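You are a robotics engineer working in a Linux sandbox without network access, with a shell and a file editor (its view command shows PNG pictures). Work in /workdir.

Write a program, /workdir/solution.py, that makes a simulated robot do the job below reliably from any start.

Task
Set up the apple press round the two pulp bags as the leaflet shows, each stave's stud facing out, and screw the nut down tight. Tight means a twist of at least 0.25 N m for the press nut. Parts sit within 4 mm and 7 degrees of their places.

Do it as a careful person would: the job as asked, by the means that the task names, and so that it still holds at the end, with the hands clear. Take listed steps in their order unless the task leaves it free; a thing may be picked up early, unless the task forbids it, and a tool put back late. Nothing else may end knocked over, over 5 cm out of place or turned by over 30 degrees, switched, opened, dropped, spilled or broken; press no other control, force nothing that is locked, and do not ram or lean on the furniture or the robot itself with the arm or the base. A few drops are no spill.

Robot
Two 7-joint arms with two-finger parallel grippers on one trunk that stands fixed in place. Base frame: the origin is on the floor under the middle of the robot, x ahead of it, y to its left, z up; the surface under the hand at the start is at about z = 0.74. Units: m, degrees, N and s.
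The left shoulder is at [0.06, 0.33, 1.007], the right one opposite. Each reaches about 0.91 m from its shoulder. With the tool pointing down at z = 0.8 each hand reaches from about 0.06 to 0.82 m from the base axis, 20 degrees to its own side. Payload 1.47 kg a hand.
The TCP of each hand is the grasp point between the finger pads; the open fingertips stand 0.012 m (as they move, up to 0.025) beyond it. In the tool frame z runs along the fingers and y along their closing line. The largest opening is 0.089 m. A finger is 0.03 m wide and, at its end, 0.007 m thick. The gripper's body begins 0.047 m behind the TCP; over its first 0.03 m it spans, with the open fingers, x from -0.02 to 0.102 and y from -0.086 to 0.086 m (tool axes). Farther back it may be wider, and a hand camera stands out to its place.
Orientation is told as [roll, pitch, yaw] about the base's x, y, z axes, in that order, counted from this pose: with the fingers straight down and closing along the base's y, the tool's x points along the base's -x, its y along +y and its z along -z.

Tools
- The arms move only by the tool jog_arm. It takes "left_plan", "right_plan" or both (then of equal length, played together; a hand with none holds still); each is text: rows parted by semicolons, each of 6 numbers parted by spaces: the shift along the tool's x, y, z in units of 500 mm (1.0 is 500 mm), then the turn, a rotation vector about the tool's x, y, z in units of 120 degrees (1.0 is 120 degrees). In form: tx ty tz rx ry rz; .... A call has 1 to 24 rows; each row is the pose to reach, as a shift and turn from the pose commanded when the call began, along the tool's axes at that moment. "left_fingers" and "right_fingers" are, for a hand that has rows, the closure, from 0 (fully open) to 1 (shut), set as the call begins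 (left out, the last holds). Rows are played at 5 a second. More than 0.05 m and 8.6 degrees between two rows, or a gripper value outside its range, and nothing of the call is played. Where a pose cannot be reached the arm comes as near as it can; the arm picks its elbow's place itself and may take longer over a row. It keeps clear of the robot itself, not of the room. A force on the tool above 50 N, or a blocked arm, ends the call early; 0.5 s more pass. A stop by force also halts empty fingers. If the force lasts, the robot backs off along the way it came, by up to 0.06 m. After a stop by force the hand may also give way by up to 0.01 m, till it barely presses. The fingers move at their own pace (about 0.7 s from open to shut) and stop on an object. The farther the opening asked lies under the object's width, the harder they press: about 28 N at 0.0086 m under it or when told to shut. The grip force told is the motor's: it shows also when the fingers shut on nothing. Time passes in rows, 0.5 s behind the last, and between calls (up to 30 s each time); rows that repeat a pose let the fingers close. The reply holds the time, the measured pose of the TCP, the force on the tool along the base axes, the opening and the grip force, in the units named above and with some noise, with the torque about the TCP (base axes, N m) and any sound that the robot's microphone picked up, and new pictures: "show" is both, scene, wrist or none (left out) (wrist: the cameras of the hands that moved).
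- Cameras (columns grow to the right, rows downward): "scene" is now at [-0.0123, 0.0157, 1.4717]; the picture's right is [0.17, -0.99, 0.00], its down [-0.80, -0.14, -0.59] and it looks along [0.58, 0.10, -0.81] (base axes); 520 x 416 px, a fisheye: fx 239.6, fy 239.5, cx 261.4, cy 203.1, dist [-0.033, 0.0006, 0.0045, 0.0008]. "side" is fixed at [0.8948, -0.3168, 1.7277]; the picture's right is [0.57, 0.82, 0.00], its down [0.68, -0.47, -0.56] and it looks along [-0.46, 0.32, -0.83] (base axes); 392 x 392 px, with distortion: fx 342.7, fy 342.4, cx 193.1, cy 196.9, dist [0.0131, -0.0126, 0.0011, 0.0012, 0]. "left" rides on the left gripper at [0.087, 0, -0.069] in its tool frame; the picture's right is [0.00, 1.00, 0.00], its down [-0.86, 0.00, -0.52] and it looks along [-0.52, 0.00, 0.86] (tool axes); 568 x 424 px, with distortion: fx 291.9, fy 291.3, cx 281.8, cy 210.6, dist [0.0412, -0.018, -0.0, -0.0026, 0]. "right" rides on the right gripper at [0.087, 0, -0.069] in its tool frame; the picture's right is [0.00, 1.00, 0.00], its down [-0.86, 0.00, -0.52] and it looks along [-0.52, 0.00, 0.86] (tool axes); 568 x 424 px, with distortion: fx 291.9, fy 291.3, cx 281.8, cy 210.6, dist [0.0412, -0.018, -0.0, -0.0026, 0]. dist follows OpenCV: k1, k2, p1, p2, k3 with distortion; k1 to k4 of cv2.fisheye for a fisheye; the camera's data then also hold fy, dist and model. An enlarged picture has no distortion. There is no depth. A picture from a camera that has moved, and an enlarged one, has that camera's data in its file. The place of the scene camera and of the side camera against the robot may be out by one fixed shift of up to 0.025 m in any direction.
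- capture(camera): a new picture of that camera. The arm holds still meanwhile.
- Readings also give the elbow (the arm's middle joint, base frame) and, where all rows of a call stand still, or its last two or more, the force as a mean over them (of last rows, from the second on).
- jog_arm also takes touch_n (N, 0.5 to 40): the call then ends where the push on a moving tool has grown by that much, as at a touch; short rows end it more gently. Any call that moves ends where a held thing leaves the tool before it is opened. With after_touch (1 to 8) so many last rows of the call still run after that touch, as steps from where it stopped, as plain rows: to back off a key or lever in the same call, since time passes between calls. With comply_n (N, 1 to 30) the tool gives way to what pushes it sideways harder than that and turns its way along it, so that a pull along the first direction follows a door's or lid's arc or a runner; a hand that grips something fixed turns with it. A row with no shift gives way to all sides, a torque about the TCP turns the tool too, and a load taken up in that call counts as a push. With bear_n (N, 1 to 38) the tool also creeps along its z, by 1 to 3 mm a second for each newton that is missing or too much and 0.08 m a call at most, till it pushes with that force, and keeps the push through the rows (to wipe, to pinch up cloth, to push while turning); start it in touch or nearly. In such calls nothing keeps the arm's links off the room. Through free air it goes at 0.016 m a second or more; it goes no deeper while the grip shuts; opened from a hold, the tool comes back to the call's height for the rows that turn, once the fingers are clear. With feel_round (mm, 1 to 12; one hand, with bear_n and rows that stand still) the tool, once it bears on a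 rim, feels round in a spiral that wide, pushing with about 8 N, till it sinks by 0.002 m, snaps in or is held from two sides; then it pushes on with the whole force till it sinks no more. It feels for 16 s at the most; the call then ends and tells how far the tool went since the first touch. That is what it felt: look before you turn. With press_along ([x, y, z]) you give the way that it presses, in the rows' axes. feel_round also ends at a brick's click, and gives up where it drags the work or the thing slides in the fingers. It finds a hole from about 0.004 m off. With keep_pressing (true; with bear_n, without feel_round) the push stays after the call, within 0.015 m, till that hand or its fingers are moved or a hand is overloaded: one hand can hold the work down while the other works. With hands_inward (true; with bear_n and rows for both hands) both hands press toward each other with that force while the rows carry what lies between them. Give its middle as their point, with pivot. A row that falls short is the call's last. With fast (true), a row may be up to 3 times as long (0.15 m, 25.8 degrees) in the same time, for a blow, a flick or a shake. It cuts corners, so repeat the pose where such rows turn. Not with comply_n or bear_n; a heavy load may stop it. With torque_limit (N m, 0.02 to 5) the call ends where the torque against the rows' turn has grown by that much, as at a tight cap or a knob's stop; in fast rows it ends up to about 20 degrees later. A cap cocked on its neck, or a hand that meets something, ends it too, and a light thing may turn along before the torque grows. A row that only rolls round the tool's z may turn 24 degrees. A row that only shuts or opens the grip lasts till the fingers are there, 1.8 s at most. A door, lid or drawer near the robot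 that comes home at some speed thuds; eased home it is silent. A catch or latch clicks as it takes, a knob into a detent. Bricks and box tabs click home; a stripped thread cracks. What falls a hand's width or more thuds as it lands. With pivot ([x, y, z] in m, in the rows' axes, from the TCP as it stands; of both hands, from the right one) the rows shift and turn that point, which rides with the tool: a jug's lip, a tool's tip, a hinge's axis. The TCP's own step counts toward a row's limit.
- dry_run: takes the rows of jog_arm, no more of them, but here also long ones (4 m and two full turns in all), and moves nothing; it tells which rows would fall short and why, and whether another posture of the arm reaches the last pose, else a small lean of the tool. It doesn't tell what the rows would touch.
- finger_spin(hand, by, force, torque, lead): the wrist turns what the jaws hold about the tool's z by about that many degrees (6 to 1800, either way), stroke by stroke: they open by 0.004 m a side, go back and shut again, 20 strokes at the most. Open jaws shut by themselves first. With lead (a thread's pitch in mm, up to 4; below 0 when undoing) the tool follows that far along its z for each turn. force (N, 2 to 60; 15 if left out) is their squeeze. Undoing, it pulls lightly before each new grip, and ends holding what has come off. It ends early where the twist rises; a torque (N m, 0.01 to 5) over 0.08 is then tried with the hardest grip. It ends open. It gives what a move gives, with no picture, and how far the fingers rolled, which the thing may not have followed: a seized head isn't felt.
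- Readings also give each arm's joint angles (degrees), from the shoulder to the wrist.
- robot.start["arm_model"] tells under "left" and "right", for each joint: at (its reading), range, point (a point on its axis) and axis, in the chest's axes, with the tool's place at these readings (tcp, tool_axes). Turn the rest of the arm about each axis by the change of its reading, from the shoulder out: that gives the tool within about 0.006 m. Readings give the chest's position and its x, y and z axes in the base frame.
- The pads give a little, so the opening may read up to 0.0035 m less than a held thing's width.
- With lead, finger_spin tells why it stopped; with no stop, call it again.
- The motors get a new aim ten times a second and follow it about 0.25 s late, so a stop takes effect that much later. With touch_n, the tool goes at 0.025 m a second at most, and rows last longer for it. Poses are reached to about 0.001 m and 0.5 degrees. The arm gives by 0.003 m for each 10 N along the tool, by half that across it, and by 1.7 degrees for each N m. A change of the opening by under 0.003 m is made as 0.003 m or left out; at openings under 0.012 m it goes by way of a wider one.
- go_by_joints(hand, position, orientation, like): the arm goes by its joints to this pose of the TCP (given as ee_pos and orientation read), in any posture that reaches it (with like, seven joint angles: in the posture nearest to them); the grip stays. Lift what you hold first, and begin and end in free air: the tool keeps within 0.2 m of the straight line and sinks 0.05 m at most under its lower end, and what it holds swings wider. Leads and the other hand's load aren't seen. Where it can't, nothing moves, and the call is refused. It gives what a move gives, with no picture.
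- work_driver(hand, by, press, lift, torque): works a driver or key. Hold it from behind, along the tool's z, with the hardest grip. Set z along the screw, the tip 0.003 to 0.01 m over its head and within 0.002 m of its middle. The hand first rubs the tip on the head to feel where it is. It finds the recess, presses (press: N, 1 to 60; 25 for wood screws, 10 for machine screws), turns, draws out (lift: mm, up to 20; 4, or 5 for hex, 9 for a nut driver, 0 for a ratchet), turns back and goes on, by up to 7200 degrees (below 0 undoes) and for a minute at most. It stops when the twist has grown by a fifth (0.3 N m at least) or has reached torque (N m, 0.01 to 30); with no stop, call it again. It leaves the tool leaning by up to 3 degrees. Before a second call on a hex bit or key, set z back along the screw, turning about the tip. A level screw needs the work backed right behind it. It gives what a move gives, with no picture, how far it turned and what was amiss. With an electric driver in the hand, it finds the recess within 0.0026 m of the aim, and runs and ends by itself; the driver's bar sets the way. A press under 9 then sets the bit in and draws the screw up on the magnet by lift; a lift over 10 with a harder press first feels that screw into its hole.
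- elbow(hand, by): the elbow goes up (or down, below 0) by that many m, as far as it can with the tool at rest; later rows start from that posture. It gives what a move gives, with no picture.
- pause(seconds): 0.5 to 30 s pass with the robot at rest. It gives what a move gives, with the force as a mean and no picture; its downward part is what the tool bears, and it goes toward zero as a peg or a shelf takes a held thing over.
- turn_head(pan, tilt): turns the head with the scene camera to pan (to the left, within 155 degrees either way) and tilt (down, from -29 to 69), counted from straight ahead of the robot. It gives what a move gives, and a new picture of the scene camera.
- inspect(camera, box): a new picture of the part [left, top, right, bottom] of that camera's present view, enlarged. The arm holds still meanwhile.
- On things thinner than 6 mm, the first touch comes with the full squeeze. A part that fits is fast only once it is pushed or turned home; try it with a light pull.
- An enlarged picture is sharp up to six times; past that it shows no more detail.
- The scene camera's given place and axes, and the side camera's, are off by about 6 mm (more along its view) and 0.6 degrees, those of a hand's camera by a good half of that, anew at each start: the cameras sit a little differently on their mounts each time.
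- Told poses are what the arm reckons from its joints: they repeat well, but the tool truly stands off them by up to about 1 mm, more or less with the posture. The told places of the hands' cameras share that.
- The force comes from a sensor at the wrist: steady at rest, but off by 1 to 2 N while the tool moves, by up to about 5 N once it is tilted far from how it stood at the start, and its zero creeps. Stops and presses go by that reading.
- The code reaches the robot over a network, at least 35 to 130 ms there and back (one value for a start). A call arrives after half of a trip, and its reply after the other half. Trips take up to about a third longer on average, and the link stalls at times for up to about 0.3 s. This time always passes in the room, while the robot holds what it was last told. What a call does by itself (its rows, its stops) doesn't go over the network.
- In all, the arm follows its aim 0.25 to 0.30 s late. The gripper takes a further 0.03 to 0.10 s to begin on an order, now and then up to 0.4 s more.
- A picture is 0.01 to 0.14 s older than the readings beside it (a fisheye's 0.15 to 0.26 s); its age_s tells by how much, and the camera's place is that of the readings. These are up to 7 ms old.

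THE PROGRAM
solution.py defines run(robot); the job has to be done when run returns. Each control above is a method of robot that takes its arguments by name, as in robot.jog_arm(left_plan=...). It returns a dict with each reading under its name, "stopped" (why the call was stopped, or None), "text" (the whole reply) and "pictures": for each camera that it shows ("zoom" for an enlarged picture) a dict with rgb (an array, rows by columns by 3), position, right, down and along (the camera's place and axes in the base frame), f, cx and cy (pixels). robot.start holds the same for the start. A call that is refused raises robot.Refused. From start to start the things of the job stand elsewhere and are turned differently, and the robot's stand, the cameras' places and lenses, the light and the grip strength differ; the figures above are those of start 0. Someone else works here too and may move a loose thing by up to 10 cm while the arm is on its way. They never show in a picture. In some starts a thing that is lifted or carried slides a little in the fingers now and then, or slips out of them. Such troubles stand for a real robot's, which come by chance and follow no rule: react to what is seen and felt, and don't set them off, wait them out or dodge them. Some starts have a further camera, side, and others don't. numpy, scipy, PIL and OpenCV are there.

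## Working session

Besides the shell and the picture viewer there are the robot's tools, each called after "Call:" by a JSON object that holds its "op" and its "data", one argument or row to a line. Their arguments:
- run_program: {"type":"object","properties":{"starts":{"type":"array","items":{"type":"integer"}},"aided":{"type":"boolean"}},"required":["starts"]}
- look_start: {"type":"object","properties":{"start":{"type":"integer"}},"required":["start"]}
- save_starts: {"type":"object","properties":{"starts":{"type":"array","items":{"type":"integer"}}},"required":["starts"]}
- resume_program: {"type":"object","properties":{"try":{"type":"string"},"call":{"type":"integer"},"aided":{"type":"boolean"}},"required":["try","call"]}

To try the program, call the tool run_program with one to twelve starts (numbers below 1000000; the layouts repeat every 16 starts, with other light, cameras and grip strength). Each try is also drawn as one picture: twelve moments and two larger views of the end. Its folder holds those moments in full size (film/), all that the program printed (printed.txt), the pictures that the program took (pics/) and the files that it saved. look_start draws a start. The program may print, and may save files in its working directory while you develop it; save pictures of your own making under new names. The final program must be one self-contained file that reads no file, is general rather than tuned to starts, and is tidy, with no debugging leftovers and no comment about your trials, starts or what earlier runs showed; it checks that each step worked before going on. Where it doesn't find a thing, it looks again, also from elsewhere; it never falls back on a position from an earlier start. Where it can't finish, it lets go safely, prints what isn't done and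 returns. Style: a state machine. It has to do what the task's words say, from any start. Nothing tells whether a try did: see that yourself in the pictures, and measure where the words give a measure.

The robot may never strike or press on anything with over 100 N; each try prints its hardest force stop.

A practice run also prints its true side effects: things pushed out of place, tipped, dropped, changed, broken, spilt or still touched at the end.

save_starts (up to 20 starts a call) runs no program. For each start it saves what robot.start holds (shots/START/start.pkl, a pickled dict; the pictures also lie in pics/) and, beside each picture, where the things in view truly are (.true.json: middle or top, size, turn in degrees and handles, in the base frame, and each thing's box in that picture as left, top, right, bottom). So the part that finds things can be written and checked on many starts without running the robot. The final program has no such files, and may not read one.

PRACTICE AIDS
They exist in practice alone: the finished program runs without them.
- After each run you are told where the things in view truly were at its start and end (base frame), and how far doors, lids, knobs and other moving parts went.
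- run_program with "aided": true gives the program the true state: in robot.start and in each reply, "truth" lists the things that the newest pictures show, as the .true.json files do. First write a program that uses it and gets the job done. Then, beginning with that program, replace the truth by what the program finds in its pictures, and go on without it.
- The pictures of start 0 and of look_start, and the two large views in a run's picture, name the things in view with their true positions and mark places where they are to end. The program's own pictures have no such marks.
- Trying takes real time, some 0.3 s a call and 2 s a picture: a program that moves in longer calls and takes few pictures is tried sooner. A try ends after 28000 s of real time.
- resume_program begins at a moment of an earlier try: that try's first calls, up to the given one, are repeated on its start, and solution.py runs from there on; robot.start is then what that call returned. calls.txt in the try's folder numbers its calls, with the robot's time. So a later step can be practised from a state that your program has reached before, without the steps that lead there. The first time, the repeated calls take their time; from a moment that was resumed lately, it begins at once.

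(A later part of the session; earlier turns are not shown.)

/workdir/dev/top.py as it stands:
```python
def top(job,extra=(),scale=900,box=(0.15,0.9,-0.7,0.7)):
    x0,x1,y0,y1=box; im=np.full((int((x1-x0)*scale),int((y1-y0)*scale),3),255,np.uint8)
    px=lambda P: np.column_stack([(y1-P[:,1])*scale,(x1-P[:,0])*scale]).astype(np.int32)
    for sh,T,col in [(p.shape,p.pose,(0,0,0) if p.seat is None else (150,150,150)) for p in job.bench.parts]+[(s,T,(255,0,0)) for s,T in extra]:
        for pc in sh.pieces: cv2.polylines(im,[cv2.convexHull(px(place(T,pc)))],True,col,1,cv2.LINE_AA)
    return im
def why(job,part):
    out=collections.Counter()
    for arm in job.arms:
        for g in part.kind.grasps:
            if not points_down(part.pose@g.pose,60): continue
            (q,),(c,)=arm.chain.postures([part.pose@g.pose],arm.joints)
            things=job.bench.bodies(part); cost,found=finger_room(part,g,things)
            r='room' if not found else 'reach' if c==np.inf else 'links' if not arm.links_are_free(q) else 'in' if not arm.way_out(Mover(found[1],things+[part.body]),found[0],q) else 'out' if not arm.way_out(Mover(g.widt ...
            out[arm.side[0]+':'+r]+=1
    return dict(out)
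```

```bash
cd /workdir; cat dev/stress.py | head -70; cat dev/layouts.py | head -30; ls -la tmp/*stress* 2>/dev/null
```

```text
"""stress.py RUN...: moves the next part about (<=10 cm, or anywhere with 'all') and sees whether a plan is found"""
exec(open('/workdir/dev/snap.py').read()); exec(open('/workdir/dev/top.py').read())
rng=np.random.default_rng(int(os.environ.get('SEED',0))); N=int(os.environ.get('N',12))
for run in sys.argv[1:]:
    done=set()
    for n,name,data in _tr(run)['snaps']:
        if name!='choose': continue
        job=thaw(data,None); steps=job.open_steps()
        if not steps: continue
        kind,seats=steps[0]; key=(kind.name,len(seats),seats[0]>4)
        if kind.name not in os.environ.get('KINDS',kind.name) or key in done or (kind is STAVES and (len(seats)>1 or seats[0]<5)) or len(job.bench.loose(kind))!=1: continue
        done.add(key); part=job.bench.loose(kind)[0]; T0=part.pose; out=collections.Counter(); t=time.time()
        for k in range(N):
            for _ in range(200):
                by=turn(Z,rng.uniform(0,360))[:3,0]*rng.uniform(.05,.1); m=place(T0,part.shape.middle)
                T=shift(by)@shift(m)@turn(Z,rng.uniform(-40,40))@shift(-m)@T0
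                g=gap(part.shape,T,job.bench.bodies(part),.03)
                if .003<g<(.029 if _<150 else 1): break
            else: continue
            part.pose=T; pl=job.planner.pick([part],seats); how='pick' if pl[0]<7 else 'aside' if pl[1] else None
            how=how or ('drag' if job.planner.drag([part],seats)[1] else 'neigh' if job.planner.pick(job.bench.neighbours([part]),[])[1] else 'NONE')
            out[how]+=1
            if how=='NONE':
                near=min((p for p in job.bench.parts if p is not part),key=lambda p:gap(*part.body,[p.body],.1))
                print('  NONE',run,n,kind.name,(part.middle*1000).round(),round(heading(T)),'gap',round(g*1000),near.kind.name,why(job,part),flush=True)
                pickle.dump((run,n,T),open(f'/workdir/tmp/stress/{run}_{n}_{k}.pkl','wb'))
        print(run,kind.name,dict(out),round(time.time()-t),flush=True)
"""layouts.py: the parts' poses in each layout, from first surveys that found everything; and a cache of the views"""
exec(open('/workdir/dev/bench.py').read().split("if __name__")[0])
def note(*a): pass
runs=[r for r in sorted(os.listdir('/workdir/runs')) if r[:3] in ('030','032','033','034','037','038','041','047') and os.path.exists(f'/workdir/runs/{r}/trace.pkl')]
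best={}
for run in runs:
    st=int(run.split('start')[1]); tr=trace(run)
    job=thaw([x for x in tr['snaps'] if x[1]=='choose'][0][2],None); b=job.bench; th=truth(st)
    off=0
    for p in b.parts[1:]:
        ts=[t for t in th if NM.get(t['name'],t['name'])==p.kind.name]
        if ts: off=max(off,min(np.linalg.norm(np.array(t['centre'])-p.middle) for t in ts))
    score=sum(b.missing(k) for k in KINDS)+off*100+(run[:3]=='047')*.1
    if score<best.get(st%16,(9e9,))[0]: best[st%16]=(score,run,[(p.kind.name,p.pose) for p in b.parts])
print({k:(round(v[0],2),v[1]) for k,v in sorted(best.items())})
pickle.dump({k:v[2] for k,v in best.items()},open('/workdir/tmp/layouts.pkl','wb'))
open('/workdir/tmp/surveys.txt','w').write('\n'.join(runs)+'\n')
-rw-r--r-- 1 agent agent 4747 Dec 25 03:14 tmp/stress.out

tmp/stress:
total 128
drwxr-xr-x  2 agent agent  4096 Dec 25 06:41 .
drwxr-xr-x 15 agent agent 16384 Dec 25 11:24 ..
-rw-r--r--  1 agent agent   298 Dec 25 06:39 038_start300_505_0.pkl
-rw-r--r--  1 agent agent   298 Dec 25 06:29 038_start300_505_1.pkl
-rw-r--r--  1 agent agent   298 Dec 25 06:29 038_start300_505_3.pkl
-rw-r--r--  1 agent agent   298 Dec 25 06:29 038_start300_505_4.pkl
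-rw-r--r--  1 agent agent   298 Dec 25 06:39 038_start300_505_5.pkl
-rw-r--r--  1 agent agent   298 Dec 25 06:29 038_start300_505_7.pkl
-rw-r--r--  1 agent agent   298 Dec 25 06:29 038_start300_505_8.pkl
-rw-r--r--  1 agent agent   298 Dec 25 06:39 038_start300_505_9.pkl
-rw-r--r--  1 agent agent   298 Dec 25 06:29 038_start300_540_0.pkl
-rw-r--r--  1 agent agent   298 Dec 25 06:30 038_start300_540_4.pkl
-rw-r--r--  1 agent agent   298 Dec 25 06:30 038_start304_459_5.pkl
-rw-r--r--  1 agent agent   298 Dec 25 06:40 038_start307_487_0.pkl
-rw-r--r--  1 agent agent   298 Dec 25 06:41 038_start307_487_1.pkl
-rw-r--r--  1 agent agent   298 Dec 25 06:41 038_start307_487_11.pkl
-rw-r--r--  1 agent agent   298 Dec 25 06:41 038_start307_487_2.pkl
-rw-r--r--  1 agent agent   298 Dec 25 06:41 038_start307_487_4.pkl
-rw-r--r--  1 agent agent   298 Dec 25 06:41 038_start307_505_4.pkl
-rw-r--r--  1 agent agent   298 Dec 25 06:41 038_start307_505_6.pkl
-rw-r--r--  1 agent agent   298 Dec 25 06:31 038_start308_461_0.pkl
-rw-r--r--  1 agent agent   298 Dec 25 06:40 038_start308_461_11.pkl
-rw-r--r--  1 agent agent   298 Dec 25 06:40 038_start308_461_2.pkl
-rw-r--r--  1 agent agent   298 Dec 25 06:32 038_start308_461_3.pkl
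-rw-r--r--  1 agent agent   298 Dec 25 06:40 038_start308_461_4.pkl
-rw-r--r--  1 agent agent   298 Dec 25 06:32 038_start308_461_5.pkl
-rw-r--r--  1 agent agent   298 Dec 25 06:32 038_start308_461_6.pkl
-rw-r--r--  1 agent agent   298 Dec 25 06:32 038_start308_461_7.pkl
-rw-r--r--  1 agent agent   298 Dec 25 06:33 038_start309_354_9.pkl
```

```bash
cd /workdir; cat dev/dev_run.py; python3 dev/drops.py 0 2>&1 | cut -c1-150 | tail -50
```

```text
# ---- development harness (not part of the final program)
import base64, io, pickle, time, traceback, zlib
np.set_printoptions(precision=2, suppress=True, linewidth=220)
RESUME = None
STOP_AFTER = None
LOG = []


class Tap:
    def __init__(self, robot, n=0):
        self.robot, self.n, self.t, self.replies = robot, n, robot.start['t'], {}
        self.start, self.Refused = robot.start, robot.Refused

    def __getattr__(self, name):
        def call(**kw):
            try:
                r = getattr(self.robot, name)(**kw)
            except self.Refused as e:
                note('   REFUSED', name, e); self.replies.setdefault(('refused', self.n), []).append((name, str(e), kw)); raise
            self.n += 1; self.t = r.get('t', self.t)
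            self.replies[self.n] = (name, kw, {k: v for k, v in r.items() if k != 'pictures'}, list(r.get('pictures') or {}))
            if r.get('stopped'): note('   stop', self.n, r['stopped'][:150])
            if 'sound' in r.get('text', '') or 'heard' in r.get('text', ''): note('   SOUND', self.n, [l for l in r['text'].splitlines() if 'sound' in l or 'heard' in l])
            return r
        return call


def note(*a):
    line = ' '.join(str(round(float(x), 3)) if isinstance(x, (float, np.floating)) else str(x) for x in a)
    LOG.append(line)
    with open('log.txt', 'a') as f: f.write(line + '\n')


def mm(T):
    x = untwist(T); return np.r_[x[:3] * 1000, np.degrees(x[3:])].round(1)


def _truth(arm):
    t = arm.robot.replies[arm.robot.n][2].get('truth') or []
    h = [x for x in t if 'hoop' in x['name']]; s = [x for x in t if x['name'] == 'stave']
    if not h or len(s) < 10: return ''
    c = np.array([x['centre'] for x in s])[:, :2] * 1000; m = c.mean(0)
    o = np.argsort(np.degrees(np.arctan2(*(c - m).T[::-1])) % 360)
    return f"{(np.array(h[0]['centre']) * 1000).round()} {h[0]['tilt']} {''.join(str(s[i]['tilt']) for i in o)} r {np.linalg.norm(c - m, axis=1).mean():.2f}"


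def _statics():
    out = {}
    for k in KINDS:
        out[id(k)] = ('kind', k.name); out[id(k.shape)] = ('shape', k.name)
        for i, g in enumerate(k.grasps): out[id(g)] = ('grasp', k.name, i)
    return out


def freeze(job):
    st = _statics()
    class P(pickle.Pickler):
        def persistent_id(self, o):
            if o is job.arms[0].robot: return ('robot',)
            if isinstance(o, type) and globals().get(o.__name__) is o: return ('class', o.__name__)
            return st.get(id(o))
    f = io.BytesIO(); P(f).dump(job); return zlib.compress(f.getvalue())


def thaw(data, robot):
    kinds = {k.name: k for k in KINDS}
    class U(pickle.Unpickler):
        def persistent_load(self, p):
            if p[0] == 'robot': return robot
            if p[0] == 'class': return globals()[p[1]]
            k = kinds[p[1]]
            return k if p[0] == 'kind' else k.shape if p[0] == 'shape' else k.grasps[min(p[2], len(k.grasps) - 1)]
    job = U(io.BytesIO(zlib.decompress(data))).load()
    job.__dict__.setdefault('truings', 3); job.bench.__dict__.setdefault('dropped', np.eye(4))
    for a in job.arms:
        a.chain.shoulders = a.chain.points[1] * [[1, 1, 1], [1, -1, 1]]
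        a.__dict__.setdefault('failed', []); a.__dict__.setdefault('aside', shift(0, a.sign * 0.15, 0) @ a.home)
        if 'table_tone' in a.camera.__dict__:
            t = a.camera.__dict__.pop('table_tone')
            a.camera.bench_colour = None if t is None else np.float32(np.exp(t[2] - (t[0] - t[1]) / 3 + np.array([t[0], 0, -t[1]])) - 6)
    for a in job.arms:
        if 'force' in a.__dict__: a.wrench = np.append(a.force, a.moment); job.idle = np.r_[0, 0, 0, 0, 0, job.idle_twist]
    return job


def tell_plan(p):
    if p is None: return ''
    s = f'{type(p).__name__} {p.arm.side[0]} {p.part.kind.name} at {(p.part.middle*1000).round().astype(int)} tip {(place(inverse(p.part.pose), p.tool[:3,3])*1000).round().astype(int) if type(p).__name__ in ("Pick","Drag") else (p.tool[:3,3]*1000).round().astype(int)} z {p.tool[:3,2]}'
    for k in ('opening', 'seat', 'by'):
        if hasattr(p, k): s += f' {k} {np.round(getattr(p, k), 3) if getattr(p, k) is not None else None}'
    if hasattr(p, 'way'): s += f' way {len(p.way)}'
    return s


SNAPS, FITS = [], []


def _wrap_state(name):
    inner = getattr(Job, name)
    def state(self):
        tap = self.arms[0].robot
        SNAPS.append((tap.n, name, freeze(self)))
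        note(f'[{tap.n} t={tap.t:.0f} cpu={time.process_time():.0f}]', name.upper(), tell_plan(self.plan) if name in ('look', 'hand_over', 'line_up') else '')
        if STOP_AFTER and STOP_AFTER(self, name): return State.DONE
        try:
            return inner(self)
        except Setback as e:
            note('   SETBACK', e); raise
    setattr(Job, name, state)


for _s in State:
    if _s is not State.DONE: _wrap_state(_s.name.lower())


def _wrap(owner, name, tell):
    inner = owner[name] if isinstance(owner, dict) else getattr(owner, name)
    def f(*a, **k):
        first = len(FITS); before = tell(*a) if tell else None
        try:
            r = inner(*a, **k)
        except Setback:
            r = 'setback'; raise
        finally:
            best = max(FITS[first:], key=lambda f: f.merit, default=None)
            if before: before(locals().get('r'), best)
            del FITS[first:]
        return r
    owner.__setitem__(name, f) if isinstance(owner, dict) else setattr(owner, name, f)


_fit_init = Fit.__init__
def _fit(self, *a, **k):
    _fit_init(self, *a, **k); FITS.append(self)
Fit.__init__ = _fit


def _moved(label, part):
    T = part.pose
    return lambda r, f: note('  ', label, part.kind.name, r if isinstance(r, (bool, np.bool_, str)) else '', *(('q', f.quality, 'c', f.cover, 'n', f.count, mm(inverse(T) @ f.pose)) if f else ()))


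def _parts(b):
    def tell(r, f):
        note('   found', ' '.join(f'{k.name[:5]}:{len(b.of(k))}' for k in KINDS), 'MISSING ' + ','.join(k.name for k in KINDS if b.missing(k)) if any(map(b.missing, KINDS)) else '')
    return tell


_wrap(Arm, 'nudge', lambda a, g: lambda r, f: note('   nudge', (a.held.pose[:3, 3] * 1000) if a.held else '', round(heading(a.tool)), a.wrench))
_wrap(Bench, 'lean', lambda b, *a: lambda r, f: (r is None or abs(r) > 0.002) and note('   lean', r and r * 1000))
_wrap(Bench, 'fit_on_spindle', lambda b, *a: lambda r, f: note('   nut height', (r.pose[2, 3] - TABLE) * 1000, r.quality))
_wrap(Job, 'tighten', lambda j: lambda r, f, a=j.holder: note('   twist', (a.wrench - j.idle)[5]))
_wrap(Bench, 'refit', lambda b, p, v, m: _moved('refit', p) if len(v) == 1 else (lambda r, f, m=_moved('refit', p): r or m(r, f)))
_wrap(Bench, 'press_as_shown', lambda b, *a: _moved('press', b.press))
_wrap(Bench, 'is_seated', lambda b, p, *a: _moved('seated', p))
_wrap(Bench, 'survey', lambda b, *a: _parts(b))
_wrap(Arm, 'measure_load', lambda a, *v: _moved('load', a.held))
_wrap(Arm, 'grip', lambda a, p, w: lambda r, f: note('   grip', a.opening * 1000, a.wrench[:3], a.other.wrench[:3]))
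_wrap(Arm, 'feel', lambda a, g, *k: lambda r, f: note('   feel', r, mm(inverse(g) @ a.tool), a.wrench))
_wrap(Arm, 'ease_in', lambda a, w, o: lambda r, f: note('   ease', mm(inverse(w[-1]) @ a.tool), a.wrench[:3]))
_wrap(globals(), 'calibrate', lambda p, v: lambda r, f: note('   calibrate', r[1], r[0][:3, 3] * 1000, heading(r[0]), *[mm(inverse(c.told) @ c.mount) for c in dict.fromkeys(w.camera for w in v)]))
_wrap(globals(), 'find_stud', lambda s, v, b: (lambda r, f, T=s.pose: note('   stud', s.stud_seen, 'flip', round(apart(T, s.pose)[1]), np.array([np.median(stud_marks(s.pose @ t, v, b) or np.nan) for t in STAVE_TWINS]))) if len(v) == 1 else None)


def run(robot):
    if RESUME:
        n, name, data = pickle.loads(base64.b85decode(RESUME))
        tap = Tap(robot, n); job = thaw(data, tap); state = State[name.upper()]
    else:
        tap = Tap(robot); job = Job(tap); state = State.FIND_PRESS
    try:
        job.run(state)
    except Exception:
        note(traceback.format_exc()); print(traceback.format_exc()[-1200:])
    finally:
        note('END', tap.n, tap.t, time.process_time())
        SNAPS.append((tap.n, 'finish', freeze(job)))
        pickle.dump(dict(snaps=SNAPS, replies=tap.replies), open('trace.pkl', 'wb'))
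    return job
Traceback (most recent call last):
  File "/workdir/dev/drops.py", line 14, in <module>
    job=thaw([s for s in S if s[0]<n][-1][2],None); c=job.bench.press.pose[:3,3]*1000
  File "/workdir/dev/dev_run.py", line 84, in thaw
    if 'force' in a.__dict__: a.wrench = np.append(a.force, a.moment); job.idle = np.r_[0, 0, 0, 0, 0, job.idle_twist]
                                                                                                       ^^^^^^^^^^^^^^
AttributeError: 'Job' object has no attribute 'idle_twist'
```

```bash
cd /workdir; cat dev/drops.py; for p in 030 032 033 034 037 038 041 047 048 051; do python3 dev/drops.py $p 2>/dev/null | cut -c1-135; done
```

```text
"""drops.py PREFIX...: where and when held things left the hand, and moves by the other person"""
exec(open('/workdir/dev/snap.py').read())
for f in sorted(joined(*[glob.glob(f'/workdir/runs/{p}*/trace.pkl') for p in sys.argv[1:]])):
    run=f.split('/')[-2]
    try: tr=_tr(run)
    except Exception: continue
    R=tr['replies']; S=tr['snaps']; L=open(f.replace('trace.pkl','log.txt')).read().splitlines()
    for i,l in enumerate(L):
        if 'SETBACK' in l and ' left the ' in l:
            side=l.split()[-2]; n=int([x for x in L[i:] if x.startswith('[')][0].split()[0][1:])
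            g=max(k for k in range(1,n) if k in R and side+'_opening' in R[k][2] and R[k][1].get(side+'_fingers')==1)
            st=[x for x in L[:i] if x.startswith('[')][-1].split()[3]
            p=lambda k:(np.array(readings(run,k)[side+'_ee_pos'])*1000).round().astype(int)
            job=thaw([s for s in S if s[0]<n][-1][2],None); c=job.bench.press.pose[:3,3]*1000
            print(run,l.split('SETBACK the ')[1].split(' left')[0],st,R[n][0],'call',n,'grip',g,'dt',round(readings(run,n)['t']-readings(run,g)['t'],1),'from',(p(g)-c).round(),'via',(p(n-1)-c).round(),'to',(p(n)-c).round(),(R[n][2].get('stopped') or '')[:30])
    _tr.cache_clear()
033_start212 nut PICK jog_arm call 550 grip 549 dt 1.5 from [-198. -102.   29.] via [-198. -102.   29.] to [-199. -102.  113.] stopped 
033_start214 nut PICK jog_arm call 647 grip 646 dt 1.6 from [-212. -128.   28.] via [-212. -128.   28.] to [-212. -128.  124.] stopped 
034_start218 stave INSPECT go_by_joints call 340 grip 332 dt 19.5 from [ 106. -247.   33.] via [ -34. -124.  287.] to [-105. -214.  219
034_start226 washer LINE_UP go_by_joints call 474 grip 471 dt 5.3 from [-206.  -47.   26.] via [-101.  -42.  264.] to [ -2.   2. 262.] 
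037_start238 stave PICK jog_arm call 349 grip 348 dt 2.1 from [-215.  153.   28.] via [-215.  153.   28.] to [-215.  153.  148.] stoppe
038_start300 washer PICK jog_arm call 513 grip 512 dt 1.5 from [-173.  -48.   26.] via [-173.  -48.   26.] to [-150.  -64.   82.] stopp
038_start302 stave PICK jog_arm call 152 grip 151 dt 1.5 from [  53. -443.   29.] via [  53. -443.   29.] to [  52. -443.  113.] stoppe
038_start302 stave PICK jog_arm call 168 grip 167 dt 1.7 from [  68. -456.   28.] via [  68. -456.   28.] to [  67. -456.  141.] stoppe
038_start305 bag PICK jog_arm call 51 grip 50 dt 1.5 from [-150.  279.   83.] via [-150.  279.   83.] to [-151.  279.  161.] stopped in
038_start305 stave PICK jog_arm call 191 grip 190 dt 1.5 from [115. 146.  30.] via [115. 146.  30.] to [116. 145. 113.] stopped in row 
038_start306 stave PICK jog_arm call 293 grip 292 dt 1.6 from [-33. 130.  31.] via [-33. 130.  31.] to [-33. 131. 120.] stopped in row 
038_start309 half plate PICK jog_arm call 469 grip 468 dt 2.8 from [ -91. -482.   49.] via [ -91. -482.   49.] to [ -90. -483.  169.] s
041_start311 hoop PICK jog_arm call 380 grip 379 dt 2.7 from [ -15. -236.   26.] via [ -15. -236.   26.] to [ -15. -236.  144.] stopped
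041_start311 bridge PICK jog_arm call 483 grip 482 dt 1.6 from [-179.   94.   31.] via [-179.   94.   31.] to [-123.   95.   89.] stopp
041_start314 stave PICK jog_arm call 299 grip 298 dt 1.7 from [-14. 143.  34.] via [-14. 143.  34.] to [-15. 143. 140.] stopped in row 
041_start314 hoop PICK jog_arm call 419 grip 418 dt 1.4 from [-101. -175.   27.] via [-101. -175.   27.] to [-102. -175.   72.] stopped
041_start318 stave PICK jog_arm call 325 grip 324 dt 1.5 from [-212.  166.   35.] via [-212.  166.   35.] to [-150.  166.   80.] stoppe
048_start313 stave PICK jog_arm call 369 grip 368 dt 1.7 from [125. 370.  39.] via [125. 370.  39.] to [125. 370. 143.] stopped in row 
048_start401 bag PICK jog_arm call 51 grip 50 dt 1.7 from [-149.  278.   84.] via [-149.  278.   84.] to [-149.  278.  195.] stopped in
048_start492 nut PICK jog_arm call 724 grip 722 dt 4.7 from [-189. -120.   28.] via [-132. -160.   88.] to [-132. -160.  149.] stopped 
051_start505 stave PICK jog_arm call 82 grip 81 dt 1.4 from [-148.  441.   27.] via [-148.  441.   27.] to [-148.  441.  111.] stopped 
051_start510 stave PICK jog_arm call 262 grip 261 dt 2.1 from [-233. -227.   37.] via [-233. -227.   37.] to [-136. -227.   95.] stoppe
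```

Call:
{"op": "run_program", "data": {
  "starts": [512,513,514,515,516,517,518,519,520,521,522,523]
}}

```text
start 512: the program ran to its end; ended at 1094 s after 563 calls; force stops 0; side effects: none; picture: runs/052_start512/film.png
truly, at the start (base frame, m): pulp bag middle [0.353, 0.3, 0.784], turned 92.0 degrees; half plate middle [0.303, 0.459, 0.761], turned -116.0 degrees; pulp bag middle [0.356, 0.218, 0.784], turned -88.0 degrees; half plate middle [0.607, -0.177, 0.761], turned 3.0 degrees; stave middle [0.501, 0.514, 0.746], turned 130.0 degrees; stave middle [0.471, 0.278, 0.746], turned -21.0 degrees; stave middle [0.389, 0.399, 0.746], turned 171.0 degrees; stave middle [0.333, 0.376, 0.75], turned -13.0 degrees; stave middle [0.629, 0.167, 0.746], turned 159.0 degrees; stave middle [0.596, -0.288, 0.746], turned 174.0 degrees; stave middle [0.437, -0.445, 0.746], turned 49.0 degrees; stave middle [0.382, -0.443, 0.746], turned 45.0 degrees; stave middle [0.441, -0.192, 0.759], turned 76.0 degrees; stave middle [0.426, -0.374, 0.748], turned 80.0 degrees; press hoop middle [0.397, -0.186, 0.748], turned 85.0 degrees; bridge block middle [0.269, 0.107, 0.752], turned -85.0 degrees
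truly, at the end (base frame, m): pulp bag middle [0.486, 0.079, 0.816], turned 90.0 degrees; half plate middle [0.485, 0.018, 0.877], turned -90.0 degrees; pulp bag middle [0.485, 0.019, 0.816], turned -91.0 degrees; half plate middle [0.485, 0.082, 0.877], turned 90.0 degrees; stave middle [0.523, 0.103, 0.832], turned 144.0 degrees; stave middle [0.423, 0.07, 0.832], turned -107.0 degrees; stave middle [0.485, -0.016, 0.832], turned -1.0 degrees; stave middle [0.447, -0.003, 0.832], turned -36.0 degrees; stave middle [0.485, 0.116, 0.832], turned -180.0 degrees; stave middle [0.547, 0.07, 0.832], turned 109.0 degrees; stave middle [0.548, 0.029, 0.832], turned 72.0 degrees; stave middle [0.524, -0.003, 0.832], turned 36.0 degrees; stave middle [0.447, 0.103, 0.832], turned -144.0 degrees; stave middle [0.423, 0.03, 0.832], turned -72.0 degrees; press hoop middle [0.486, 0.051, 0.87], turned 90.0 degrees; bridge block middle [0.485, 0.05, 0.91], turned -90.0 degrees
The press is set up and the nut is tight.

start 513: the program ran to its end; ended at 1209 s after 571 calls; force stops 0; side effects: none; picture: runs/052_start513/film.png
truly, at the start (base frame, m): pulp bag middle [0.412, 0.179, 0.784], turned 91.0 degrees; half plate middle [0.463, 0.322, 0.761], turned 53.0 degrees; pulp bag middle [0.413, 0.097, 0.784], turned -89.0 degrees; half plate middle [0.343, -0.463, 0.761], turned 67.0 degrees; stave middle [0.651, 0.045, 0.746], turned 136.0 degrees; stave middle [0.321, 0.063, 0.752], turned -47.0 degrees; stave middle [0.671, 0.148, 0.746], turned -69.0 degrees; stave middle [0.402, 0.034, 0.746], turned 88.0 degrees; stave middle [0.631, 0.307, 0.748], turned 39.0 degrees; stave middle [0.457, -0.481, 0.746], turned 123.0 degrees; stave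 middle [0.68, -0.289, 0.746], turned -162.0 degrees; stave middle [0.657, -0.462, 0.746], turned -155.0 degrees; stave middle [0.674, -0.382, 0.796], turned 135.0 degrees; stave middle [0.599, -0.524, 0.746], turned 99.0 degrees; press hoop middle [0.435, -0.335, 0.748], turned 0.0 degrees; bridge block middle [0.325, -0.027, 0.752], turned 95.0 degrees
truly, at the end (base frame, m): pulp bag middle [0.533, -0.07, 0.816], turned 89.0 degrees; half plate middle [0.535, -0.132, 0.877], turned -90.0 degrees; pulp bag middle [0.534, -0.131, 0.816], turned -90.0 degrees; half plate middle [0.536, -0.069, 0.877], turned 90.0 degrees; stave middle [0.535, -0.035, 0.832], turned -180.0 degrees; stave middle [0.496, -0.154, 0.832], turned -36.0 degrees; stave middle [0.598, -0.081, 0.832], turned 108.0 degrees; stave middle [0.574, -0.153, 0.832], turned 36.0 degrees; stave middle [0.536, -0.166, 0.832], turned 0.0 degrees; stave middle [0.497, -0.047, 0.832], turned -144.0 degrees; stave middle [0.473, -0.08, 0.832], turned -108.0 degrees; stave middle [0.473, -0.121, 0.832], turned -72.0 degrees; stave middle [0.573, -0.047, 0.832], turned 144.0 degrees; stave middle [0.598, -0.12, 0.832], turned 72.0 degrees; press hoop middle [0.535, -0.101, 0.87], turned 90.0 degrees; bridge block middle [0.535, -0.1, 0.91], turned 90.0 degrees
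The press is set up and the nut is tight.

start 514: the program ran to its end; ended at 1277 s after 663 calls; force stops 0; side effects: none; picture: runs/052_start514/film.png
truly, at the start (base frame, m): pulp bag middle [0.37, 0.276, 0.784], turned 90.0 degrees; half plate middle [0.441, 0.439, 0.761], turned 47.0 degrees; pulp bag middle [0.37, 0.194, 0.784], turned -90.0 degrees; half plate middle [0.359, -0.445, 0.761], turned -83.0 degrees; stave middle [0.453, 0.162, 0.746], turned -1.0 degrees; stave middle [0.609, 0.145, 0.751], turned -119.0 degrees; stave middle [0.581, 0.253, 0.746], turned -1.0 degrees; stave middle [0.521, 0.489, 0.746], turned 83.0 degrees; stave middle [0.484, 0.297, 0.746], turned -13.0 degrees; stave middle [0.404, -0.399, 0.748], turned 99.0 degrees; stave middle [0.368, -0.517, 0.746], turned 44.0 degrees; stave middle [0.327, -0.331, 0.746], turned -107.0 degrees; stave middle [0.619, -0.088, 0.746], turned -146.0 degrees; stave middle [0.62, -0.196, 0.746], turned -8.0 degrees; press hoop middle [0.369, -0.228, 0.748], turned 3.0 degrees; bridge block middle [0.311, 0.056, 0.752], turned -78.0 degrees
truly, at the end (base frame, m): pulp bag middle [0.486, 0.03, 0.816], turned 91.0 degrees; half plate middle [0.485, -0.032, 0.877], turned -90.0 degrees; pulp bag middle [0.485, -0.031, 0.816], turned -91.0 degrees; half plate middle [0.485, 0.031, 0.877], turned 90.0 degrees; stave middle [0.524, -0.053, 0.832], turned 36.0 degrees; stave middle [0.446, 0.053, 0.832], turned -144.0 degrees; stave middle [0.547, -0.02, 0.832], turned 72.0 degrees; stave middle [0.523, 0.053, 0.832], turned 144.0 degrees; stave middle [0.484, -0.066, 0.832], turned 0.0 degrees; stave middle [0.446, -0.054, 0.832], turned -36.0 degrees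; stave middle [0.547, 0.02, 0.832], turned 108.0 degrees; stave middle [0.423, -0.02, 0.832], turned -72.0 degrees; stave middle [0.423, 0.02, 0.832], turned -108.0 degrees; stave middle [0.485, 0.065, 0.832], turned 180.0 degrees; press hoop middle [0.484, 0.0, 0.87], turned 90.0 degrees; bridge block middle [0.484, 0.0, 0.91], turned -90.0 degrees
PICK: the stave left the left hand
PICK: the left arm was stopped (stopped in row 8 (left hand): the held thing left the tool; the commanded pose is now the measured one)
RECOVER: the half plate left the left hand
PICK: the nut left the left hand
The press is set up and the nut is tight.

start 515: the program ran to its end; ended at 1123 s after 564 calls; force stops 0; side effects: none; picture: runs/052_start515/film.png
truly, at the start (base frame, m): pulp bag middle [0.35, 0.174, 0.784], turned 77.0 degrees; half plate middle [0.558, 0.367, 0.761], turned 157.0 degrees; pulp bag middle [0.332, 0.094, 0.784], turned -103.0 degrees; half plate middle [0.445, -0.603, 0.761], turned -49.0 degrees; stave middle [0.496, 0.115, 0.748], turned 144.0 degrees; stave middle [0.597, 0.097, 0.748], turned 160.0 degrees; stave middle [0.465, 0.393, 0.746], turned 156.0 degrees; stave middle [0.643, 0.106, 0.747], turned -29.0 degrees; stave middle [0.458, 0.208, 0.748], turned 78.0 degrees; stave middle [0.568, -0.501, 0.746], turned -63.0 degrees; stave middle [0.23, -0.284, 0.742], turned -70.0 degrees; stave middle [0.448, -0.442, 0.746], turned 176.0 degrees; stave middle [0.346, -0.566, 0.746], turned -4.0 degrees; stave middle [0.599, -0.39, 0.746], turned 176.0 degrees; press hoop middle [0.361, -0.334, 0.748], turned 8.0 degrees; bridge block middle [0.261, -0.025, 0.752], turned -90.0 degrees
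truly, at the end (base frame, m): pulp bag middle [0.485, -0.07, 0.816], turned 91.0 degrees; half plate middle [0.486, -0.07, 0.877], turned 90.0 degrees; pulp bag middle [0.483, -0.13, 0.816], turned -90.0 degrees; half plate middle [0.485, -0.132, 0.877], turned -90.0 degrees; stave middle [0.422, -0.08, 0.832], turned -108.0 degrees; stave middle [0.547, -0.12, 0.832], turned 72.0 degrees; stave middle [0.547, -0.08, 0.832], turned 108.0 degrees; stave middle [0.523, -0.153, 0.832], turned 36.0 degrees; stave middle [0.523, -0.047, 0.832], turned 144.0 degrees; stave middle [0.447, -0.153, 0.832], turned -36.0 degrees; stave middle [0.485, -0.166, 0.832], turned 0.0 degrees; stave middle [0.485, -0.035, 0.832], turned 180.0 degrees; stave middle [0.423, -0.121, 0.832], turned -72.0 degrees; stave middle [0.446, -0.047, 0.832], turned -144.0 degrees; press hoop middle [0.484, -0.1, 0.87], turned 90.0 degrees; bridge block middle [0.484, -0.099, 0.91], turned -90.0 degrees
LOOK: the left arm has no clear way
The press is set up and the nut is tight.

start 516: the program ran to its end; ended at 1204 s after 615 calls; force stops 0; side effects: none; picture: runs/052_start516/film.png
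truly, at the start (base frame, m): pulp bag middle [0.352, 0.297, 0.784], turned 85.0 degrees; half plate middle [0.305, 0.436, 0.761], turned 65.0 degrees; pulp bag middle [0.345, 0.216, 0.784], turned -95.0 degrees; half plate middle [0.329, -0.469, 0.761], turned -78.0 degrees; stave middle [0.428, 0.372, 0.749], turned 12.0 degrees; stave middle [0.601, 0.167, 0.746], turned -34.0 degrees; stave middle [0.599, 0.227, 0.747], turned -33.0 degrees; stave middle [0.473, 0.42, 0.746], turned -9.0 degrees; stave middle [0.614, 0.393, 0.753], turned 74.0 degrees; stave middle [0.46, -0.467, 0.746], turned -35.0 degrees; stave middle [0.615, -0.453, 0.746], turned 150.0 degrees; stave middle [0.65, -0.19, 0.748], turned 157.0 degrees; stave middle [0.456, -0.365, 0.746], turned -134.0 degrees; stave middle [0.676, -0.3, 0.746], turned 20.0 degrees; press hoop middle [0.365, -0.257, 0.748], turned -13.0 degrees; bridge block middle [0.255, 0.098, 0.752], turned 76.0 degrees
truly, at the end (base frame, m): pulp bag middle [0.486, 0.029, 0.816], turned 91.0 degrees; half plate middle [0.485, -0.032, 0.877], turned -90.0 degrees; pulp bag middle [0.486, -0.03, 0.816], turned -91.0 degrees; half plate middle [0.486, 0.031, 0.877], turned 90.0 degrees; stave middle [0.446, 0.053, 0.832], turned -144.0 degrees; stave middle [0.524, -0.053, 0.832], turned 36.0 degrees; stave middle [0.486, -0.066, 0.832], turned 0.0 degrees; stave middle [0.523, 0.053, 0.832], turned 145.0 degrees; stave middle [0.423, -0.02, 0.832], turned -72.0 degrees; stave middle [0.485, 0.066, 0.832], turned 180.0 degrees; stave middle [0.548, -0.02, 0.832], turned 72.0 degrees; stave middle [0.446, -0.053, 0.832], turned -36.0 degrees; stave middle [0.547, 0.02, 0.832], turned 108.0 degrees; stave middle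 [0.423, 0.02, 0.832], turned -108.0 degrees; press hoop middle [0.485, 0.0, 0.87], turned 90.0 degrees; bridge block middle [0.485, 0.0, 0.91], turned 90.0 degrees
PICK: the stave left the left hand
PICK: the stave left the right hand
The press is set up and the nut is tight.

start 517: the program ran to its end; ended at 1120 s after 604 calls; force stops 0; side effects: none; picture: runs/052_start517/film.png
truly, at the start (base frame, m): pulp bag middle [0.37, 0.376, 0.784], turned 90.0 degrees; half plate middle [0.351, 0.567, 0.761], turned -85.0 degrees; pulp bag middle [0.37, 0.294, 0.784], turned -90.0 degrees; half plate middle [0.382, -0.378, 0.761], turned 162.0 degrees; stave middle [0.475, 0.46, 0.746], turned 153.0 degrees; stave middle [0.48, 0.396, 0.747], turned 154.0 degrees; stave middle [0.608, 0.453, 0.746], turned 168.0 degrees; stave middle [0.569, 0.228, 0.746], turned 154.0 degrees; stave middle [0.292, 0.514, 0.746], turned -111.0 degrees; stave middle [0.491, -0.363, 0.746], turned 1.0 degrees; stave middle [0.319, 0.059, 0.746], turned -82.0 degrees; stave middle [0.308, 0.004, 0.796], turned -59.0 degrees; stave middle [0.374, -0.272, 0.746], turned -91.0 degrees; stave middle [0.632, -0.052, 0.746], turned -107.0 degrees; press hoop middle [0.402, -0.138, 0.748], turned -89.0 degrees; bridge block middle [0.265, 0.175, 0.752], turned 96.0 degrees
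truly, at the end (base frame, m): pulp bag middle [0.486, 0.13, 0.816], turned 91.0 degrees; half plate middle [0.485, 0.132, 0.877], turned 90.0 degrees; pulp bag middle [0.485, 0.069, 0.816], turned -91.0 degrees; half plate middle [0.485, 0.069, 0.877], turned -90.0 degrees; stave middle [0.485, 0.034, 0.832], turned 0.0 degrees; stave middle [0.524, 0.047, 0.832], turned 36.0 degrees; stave middle [0.523, 0.153, 0.832], turned 144.0 degrees; stave middle [0.547, 0.079, 0.832], turned 72.0 degrees; stave middle [0.447, 0.047, 0.832], turned -36.0 degrees; stave middle [0.446, 0.153, 0.832], turned -144.0 degrees; stave middle [0.423, 0.079, 0.832], turned -72.0 degrees; stave middle [0.547, 0.12, 0.832], turned 108.0 degrees; stave middle [0.486, 0.166, 0.832], turned 180.0 degrees; stave middle [0.422, 0.12, 0.832], turned -108.0 degrees; press hoop middle [0.485, 0.1, 0.87], turned -90.0 degrees; bridge block middle [0.486, 0.101, 0.91], turned 90.0 degrees
PICK: the right hand missed the hoop
The press is set up and the nut is tight.

start 518: the program ran to its end; ended at 1438 s after 743 calls; force stops 0; side effects: none; picture: runs/052_start518/film.png
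truly, at the start (base frame, m): pulp bag middle [0.42, 0.376, 0.784], turned 90.0 degrees; half plate middle [0.418, 0.563, 0.761], turned -166.0 degrees; pulp bag middle [0.42, 0.294, 0.784], turned -90.0 degrees; half plate middle [0.412, -0.337, 0.761], turned -18.0 degrees; stave middle [0.554, 0.546, 0.746], turned 131.0 degrees; stave middle [0.654, 0.527, 0.746], turned -153.0 degrees; stave middle [0.682, 0.435, 0.746], turned 82.0 degrees; stave middle [0.487, 0.23, 0.746], turned 138.0 degrees; stave middle [0.652, 0.361, 0.746], turned -27.0 degrees; stave middle [0.508, -0.375, 0.746], turned -137.0 degrees; stave middle [0.687, -0.242, 0.746], turned 179.0 degrees; stave middle [0.424, -0.042, 0.754], turned -179.0 degrees; stave middle [0.639, -0.074, 0.746], turned 18.0 degrees; stave middle [0.379, -0.239, 0.746], turned 59.0 degrees; press hoop middle [0.435, -0.135, 0.748], turned 0.0 degrees; bridge block middle [0.325, 0.149, 0.752], turned -147.0 degrees
truly, at the end (base frame, m): pulp bag middle [0.536, 0.129, 0.816], turned 91.0 degrees; half plate middle [0.535, 0.131, 0.877], turned 90.0 degrees; pulp bag middle [0.536, 0.07, 0.816], turned -91.0 degrees; half plate middle [0.534, 0.068, 0.877], turned -90.0 degrees; stave middle [0.534, 0.165, 0.832], turned -180.0 degrees; stave middle [0.473, 0.12, 0.832], turned -108.0 degrees; stave middle [0.496, 0.047, 0.832], turned -36.0 degrees; stave middle [0.574, 0.047, 0.832], turned 36.0 degrees; stave middle [0.497, 0.153, 0.832], turned -144.0 degrees; stave middle [0.573, 0.153, 0.832], turned 144.0 degrees; stave middle [0.597, 0.12, 0.832], turned 109.0 degrees; stave middle [0.472, 0.08, 0.832], turned -72.0 degrees; stave middle [0.598, 0.08, 0.832], turned 72.0 degrees; stave middle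 [0.535, 0.034, 0.832], turned 0.0 degrees; press hoop middle [0.535, 0.099, 0.87], turned -90.0 degrees; bridge block middle [0.536, 0.099, 0.91], turned -90.0 degrees
LINE_UP: the hoop has turned in the fingers, and may have knocked the staves
PICK: the left arm was stopped (stopped in row 6 (left hand): the held thing left the tool; the commanded pose is now the measured one)
RECOVER: the half plate left the left hand
PICK: the half plate left the right hand
PICK: the half plate left the left hand
PICK: the fingers met something on their way to the bridge
The press is set up and the nut is tight.

start 519: the program ran to its end; ended at 1293 s after 614 calls; force stops 0; side effects: none; picture: runs/052_start519/film.png
truly, at the start (base frame, m): pulp bag middle [0.374, 0.24, 0.784], turned 87.0 degrees; half plate middle [0.382, 0.429, 0.761], turned 172.0 degrees; pulp bag middle [0.37, 0.159, 0.784], turned -93.0 degrees; half plate middle [0.324, -0.478, 0.761], turned -172.0 degrees; stave middle [0.676, 0.328, 0.796], turned 15.0 degrees; stave middle [0.287, 0.255, 0.749], turned -15.0 degrees; stave middle [0.455, 0.134, 0.746], turned 169.0 degrees; stave middle [0.544, 0.426, 0.746], turned -95.0 degrees; stave middle [0.623, 0.132, 0.746], turned -171.0 degrees; stave middle [0.629, -0.173, 0.746], turned -113.0 degrees; stave middle [0.54, -0.411, 0.746], turned 170.0 degrees; stave middle [0.436, -0.506, 0.746], turned 38.0 degrees; stave middle [0.675, -0.276, 0.746], turned -162.0 degrees; stave middle [0.475, -0.412, 0.746], turned -18.0 degrees; press hoop middle [0.431, -0.289, 0.748], turned 2.0 degrees; bridge block middle [0.357, 0.045, 0.752], turned -100.0 degrees
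truly, at the end (base frame, m): pulp bag middle [0.536, -0.021, 0.816], turned 91.0 degrees; half plate middle [0.535, -0.019, 0.877], turned 90.0 degrees; pulp bag middle [0.536, -0.08, 0.816], turned -91.0 degrees; half plate middle [0.535, -0.081, 0.877], turned -90.0 degrees; stave middle [0.472, -0.03, 0.832], turned -108.0 degrees; stave middle [0.597, -0.07, 0.832], turned 72.0 degrees; stave middle [0.574, -0.103, 0.832], turned 36.0 degrees; stave middle [0.597, -0.03, 0.832], turned 108.0 degrees; stave middle [0.496, -0.103, 0.832], turned -36.0 degrees; stave middle [0.473, -0.07, 0.832], turned -72.0 degrees; stave middle [0.535, -0.116, 0.832], turned 0.0 degrees; stave middle [0.535, 0.015, 0.832], turned -180.0 degrees; stave middle [0.574, 0.002, 0.832], turned 144.0 degrees; stave middle [0.496, 0.003, 0.832], turned -144.0 degrees; press hoop middle [0.535, -0.05, 0.87], turned 90.0 degrees; bridge block middle [0.535, -0.05, 0.91], turned -90.0 degrees
LINE_UP: the stave has slid too far in the fingers
The press is set up and the nut is tight.

start 520: the program ran to its end; ended at 1153 s after 583 calls; force stops 0; side effects: none; picture: runs/052_start520/film.png
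truly, at the start (base frame, m): pulp bag middle [0.42, 0.226, 0.784], turned 90.0 degrees; half plate middle [0.465, 0.406, 0.761], turned 131.0 degrees; pulp bag middle [0.42, 0.144, 0.784], turned -90.0 degrees; half plate middle [0.426, -0.529, 0.761], turned 175.0 degrees; stave middle [0.617, 0.376, 0.746], turned 67.0 degrees; stave middle [0.361, 0.373, 0.746], turned 33.0 degrees; stave middle [0.336, 0.243, 0.751], turned 17.0 degrees; stave middle [0.394, 0.082, 0.746], turned -100.0 degrees; stave middle [0.361, 0.295, 0.751], turned 45.0 degrees; stave middle [0.617, -0.447, 0.764], turned -104.0 degrees; stave middle [0.555, -0.522, 0.746], turned 8.0 degrees; stave middle [0.641, -0.207, 0.746], turned 37.0 degrees; stave middle [0.443, -0.386, 0.748], turned 63.0 degrees; stave middle [0.724, -0.416, 0.746], turned 142.0 degrees; press hoop middle [0.402, -0.264, 0.748], turned 3.0 degrees; bridge block middle [0.345, 0.01, 0.752], turned -90.0 degrees
truly, at the end (base frame, m): pulp bag middle [0.536, -0.02, 0.816], turned 90.0 degrees; half plate middle [0.535, -0.02, 0.877], turned 90.0 degrees; pulp bag middle [0.534, -0.08, 0.816], turned -87.0 degrees; half plate middle [0.536, -0.082, 0.877], turned -90.0 degrees; stave middle [0.497, -0.103, 0.832], turned -36.0 degrees; stave middle [0.597, -0.03, 0.832], turned 108.0 degrees; stave middle [0.574, -0.103, 0.832], turned 36.0 degrees; stave middle [0.597, -0.07, 0.832], turned 72.0 degrees; stave middle [0.473, -0.071, 0.832], turned -72.0 degrees; stave middle [0.473, -0.029, 0.832], turned -108.0 degrees; stave middle [0.496, 0.003, 0.832], turned -144.0 degrees; stave middle [0.535, -0.115, 0.832], turned 0.0 degrees; stave middle [0.574, 0.003, 0.832], turned 145.0 degrees; stave middle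 [0.535, 0.016, 0.832], turned -179.0 degrees; press hoop middle [0.535, -0.049, 0.87], turned 90.0 degrees; bridge block middle [0.536, -0.051, 0.91], turned -90.0 degrees
SEAT: the left arm fell short
HAND_OVER: the stave has slid in the fingers
The press is set up and the nut is tight.

start 521: the program ran to its end; ended at 1212 s after 607 calls; force stops 0; side effects: none; picture: runs/052_start521/film.png
truly, at the start (base frame, m): pulp bag middle [0.43, 0.265, 0.784], turned 94.0 degrees; half plate middle [0.448, 0.443, 0.761], turned -4.0 degrees; pulp bag middle [0.436, 0.184, 0.784], turned -86.0 degrees; half plate middle [0.392, -0.563, 0.761], turned -49.0 degrees; stave middle [0.648, 0.366, 0.746], turned 81.0 degrees; stave middle [0.668, 0.32, 0.747], turned -82.0 degrees; stave middle [0.319, 0.129, 0.746], turned 176.0 degrees; stave middle [0.382, 0.394, 0.746], turned -118.0 degrees; stave middle [0.531, 0.09, 0.746], turned -5.0 degrees; stave middle [0.308, -0.106, 0.752], turned 65.0 degrees; stave middle [0.308, -0.261, 0.752], turned -83.0 degrees; stave middle [0.657, -0.402, 0.749], turned 76.0 degrees; stave middle [0.425, -0.438, 0.746], turned -80.0 degrees; stave middle [0.553, -0.511, 0.746], turned 144.0 degrees; press hoop middle [0.429, -0.277, 0.748], turned 9.0 degrees; bridge block middle [0.34, 0.053, 0.752], turned -176.0 degrees
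truly, at the end (base frame, m): pulp bag middle [0.536, -0.02, 0.816], turned 91.0 degrees; half plate middle [0.535, -0.082, 0.877], turned -90.0 degrees; pulp bag middle [0.532, -0.08, 0.816], turned -90.0 degrees; half plate middle [0.536, -0.018, 0.877], turned 90.0 degrees; stave middle [0.535, -0.116, 0.832], turned 0.0 degrees; stave middle [0.574, -0.104, 0.832], turned 36.0 degrees; stave middle [0.574, 0.003, 0.832], turned 144.0 degrees; stave middle [0.598, -0.031, 0.832], turned 108.0 degrees; stave middle [0.596, -0.071, 0.832], turned 72.0 degrees; stave middle [0.496, -0.103, 0.832], turned -36.0 degrees; stave middle [0.473, -0.03, 0.832], turned -108.0 degrees; stave middle [0.535, 0.015, 0.832], turned 180.0 degrees; stave middle [0.496, 0.003, 0.832], turned -144.0 degrees; stave middle [0.472, -0.07, 0.832], turned -72.0 degrees; press hoop middle [0.535, -0.05, 0.87], turned 90.0 degrees; bridge block middle [0.534, -0.051, 0.91], turned 90.0 degrees
CHOOSE: no washer is in sight
The press is set up and the nut is tight.

start 522: the program ran to its end; ended at 1121 s after 577 calls; force stops 0; side effects: none; picture: runs/052_start522/film.png
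truly, at the start (base frame, m): pulp bag middle [0.37, 0.376, 0.784], turned 90.0 degrees; half plate middle [0.373, 0.615, 0.761], turned 113.0 degrees; pulp bag middle [0.37, 0.294, 0.784], turned -90.0 degrees; half plate middle [0.437, -0.329, 0.761], turned -86.0 degrees; stave middle [0.439, 0.239, 0.746], turned -81.0 degrees; stave middle [0.485, 0.469, 0.747], turned 145.0 degrees; stave middle [0.402, 0.541, 0.746], turned -4.0 degrees; stave middle [0.291, 0.483, 0.746], turned -8.0 degrees; stave middle [0.609, 0.241, 0.746], turned 16.0 degrees; stave middle [0.317, -0.03, 0.746], turned 21.0 degrees; stave middle [0.415, -0.405, 0.746], turned 118.0 degrees; stave middle [0.636, -0.287, 0.746], turned 26.0 degrees; stave middle [0.492, -0.385, 0.746], turned -30.0 degrees; stave middle [0.585, -0.152, 0.746], turned -2.0 degrees; press hoop middle [0.382, -0.164, 0.748], turned 88.0 degrees; bridge block middle [0.297, 0.165, 0.752], turned -66.0 degrees
truly, at the end (base frame, m): pulp bag middle [0.486, 0.13, 0.816], turned 90.0 degrees; half plate middle [0.486, 0.131, 0.877], turned 90.0 degrees; pulp bag middle [0.485, 0.069, 0.816], turned -91.0 degrees; half plate middle [0.486, 0.069, 0.877], turned -90.0 degrees; stave middle [0.547, 0.079, 0.832], turned 72.0 degrees; stave middle [0.422, 0.12, 0.832], turned -108.0 degrees; stave middle [0.547, 0.12, 0.832], turned 108.0 degrees; stave middle [0.486, 0.034, 0.832], turned 0.0 degrees; stave middle [0.446, 0.047, 0.832], turned -36.0 degrees; stave middle [0.485, 0.165, 0.832], turned 180.0 degrees; stave middle [0.447, 0.153, 0.832], turned -144.0 degrees; stave middle [0.524, 0.152, 0.832], turned 144.0 degrees; stave middle [0.422, 0.08, 0.832], turned -72.0 degrees; stave middle [0.523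, 0.046, 0.832], turned 36.0 degrees; press hoop middle [0.485, 0.099, 0.87], turned 90.0 degrees; bridge block middle [0.486, 0.1, 0.91], turned -90.0 degrees
PICK: the right hand missed the bridge
The press is set up and the nut is tight.

start 523: the program ran to its end; ended at 1125 s after 560 calls; force stops 0; side effects: none; picture: runs/052_start523/film.png
truly, at the start (base frame, m): pulp bag middle [0.383, 0.302, 0.784], turned 84.0 degrees; half plate middle [0.54, 0.483, 0.761], turned -5.0 degrees; pulp bag middle [0.375, 0.221, 0.784], turned -96.0 degrees; half plate middle [0.481, -0.476, 0.761], turned -174.0 degrees; stave middle [0.381, 0.448, 0.746], turned -153.0 degrees; stave middle [0.403, 0.489, 0.746], turned 21.0 degrees; stave middle [0.631, 0.402, 0.748], turned 23.0 degrees; stave middle [0.525, 0.15, 0.746], turned -24.0 degrees; stave middle [0.641, 0.285, 0.746], turned -14.0 degrees; stave middle [0.639, -0.193, 0.747], turned -13.0 degrees; stave middle [0.655, -0.419, 0.746], turned -25.0 degrees; stave middle [0.384, -0.46, 0.746], turned 56.0 degrees; stave middle [0.389, -0.527, 0.746], turned 71.0 degrees; stave middle [0.669, -0.254, 0.746], turned 170.0 degrees; press hoop middle [0.427, -0.242, 0.748], turned 12.0 degrees; bridge block middle [0.33, 0.086, 0.752], turned -33.0 degrees
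truly, at the end (base frame, m): pulp bag middle [0.536, 0.031, 0.816], turned 90.0 degrees; half plate middle [0.535, 0.031, 0.877], turned 90.0 degrees; pulp bag middle [0.536, -0.029, 0.816], turned -91.0 degrees; half plate middle [0.536, -0.031, 0.877], turned -90.0 degrees; stave middle [0.597, -0.02, 0.832], turned 72.0 degrees; stave middle [0.573, -0.053, 0.832], turned 36.0 degrees; stave middle [0.535, -0.065, 0.832], turned 0.0 degrees; stave middle [0.597, 0.02, 0.832], turned 108.0 degrees; stave middle [0.473, 0.02, 0.832], turned -108.0 degrees; stave middle [0.496, -0.053, 0.832], turned -36.0 degrees; stave middle [0.573, 0.053, 0.832], turned 144.0 degrees; stave middle [0.496, 0.053, 0.832], turned -144.0 degrees; stave middle [0.535, 0.066, 0.832], turned -180.0 degrees; stave middle [0.472, -0.02, 0.832], turned -72.0 degrees; press hoop middle [0.535, 0.0, 0.87], turned 90.0 degrees; bridge block middle [0.535, 0.0, 0.91], turned -90.0 degrees
The press is set up and the nut is tight.
```

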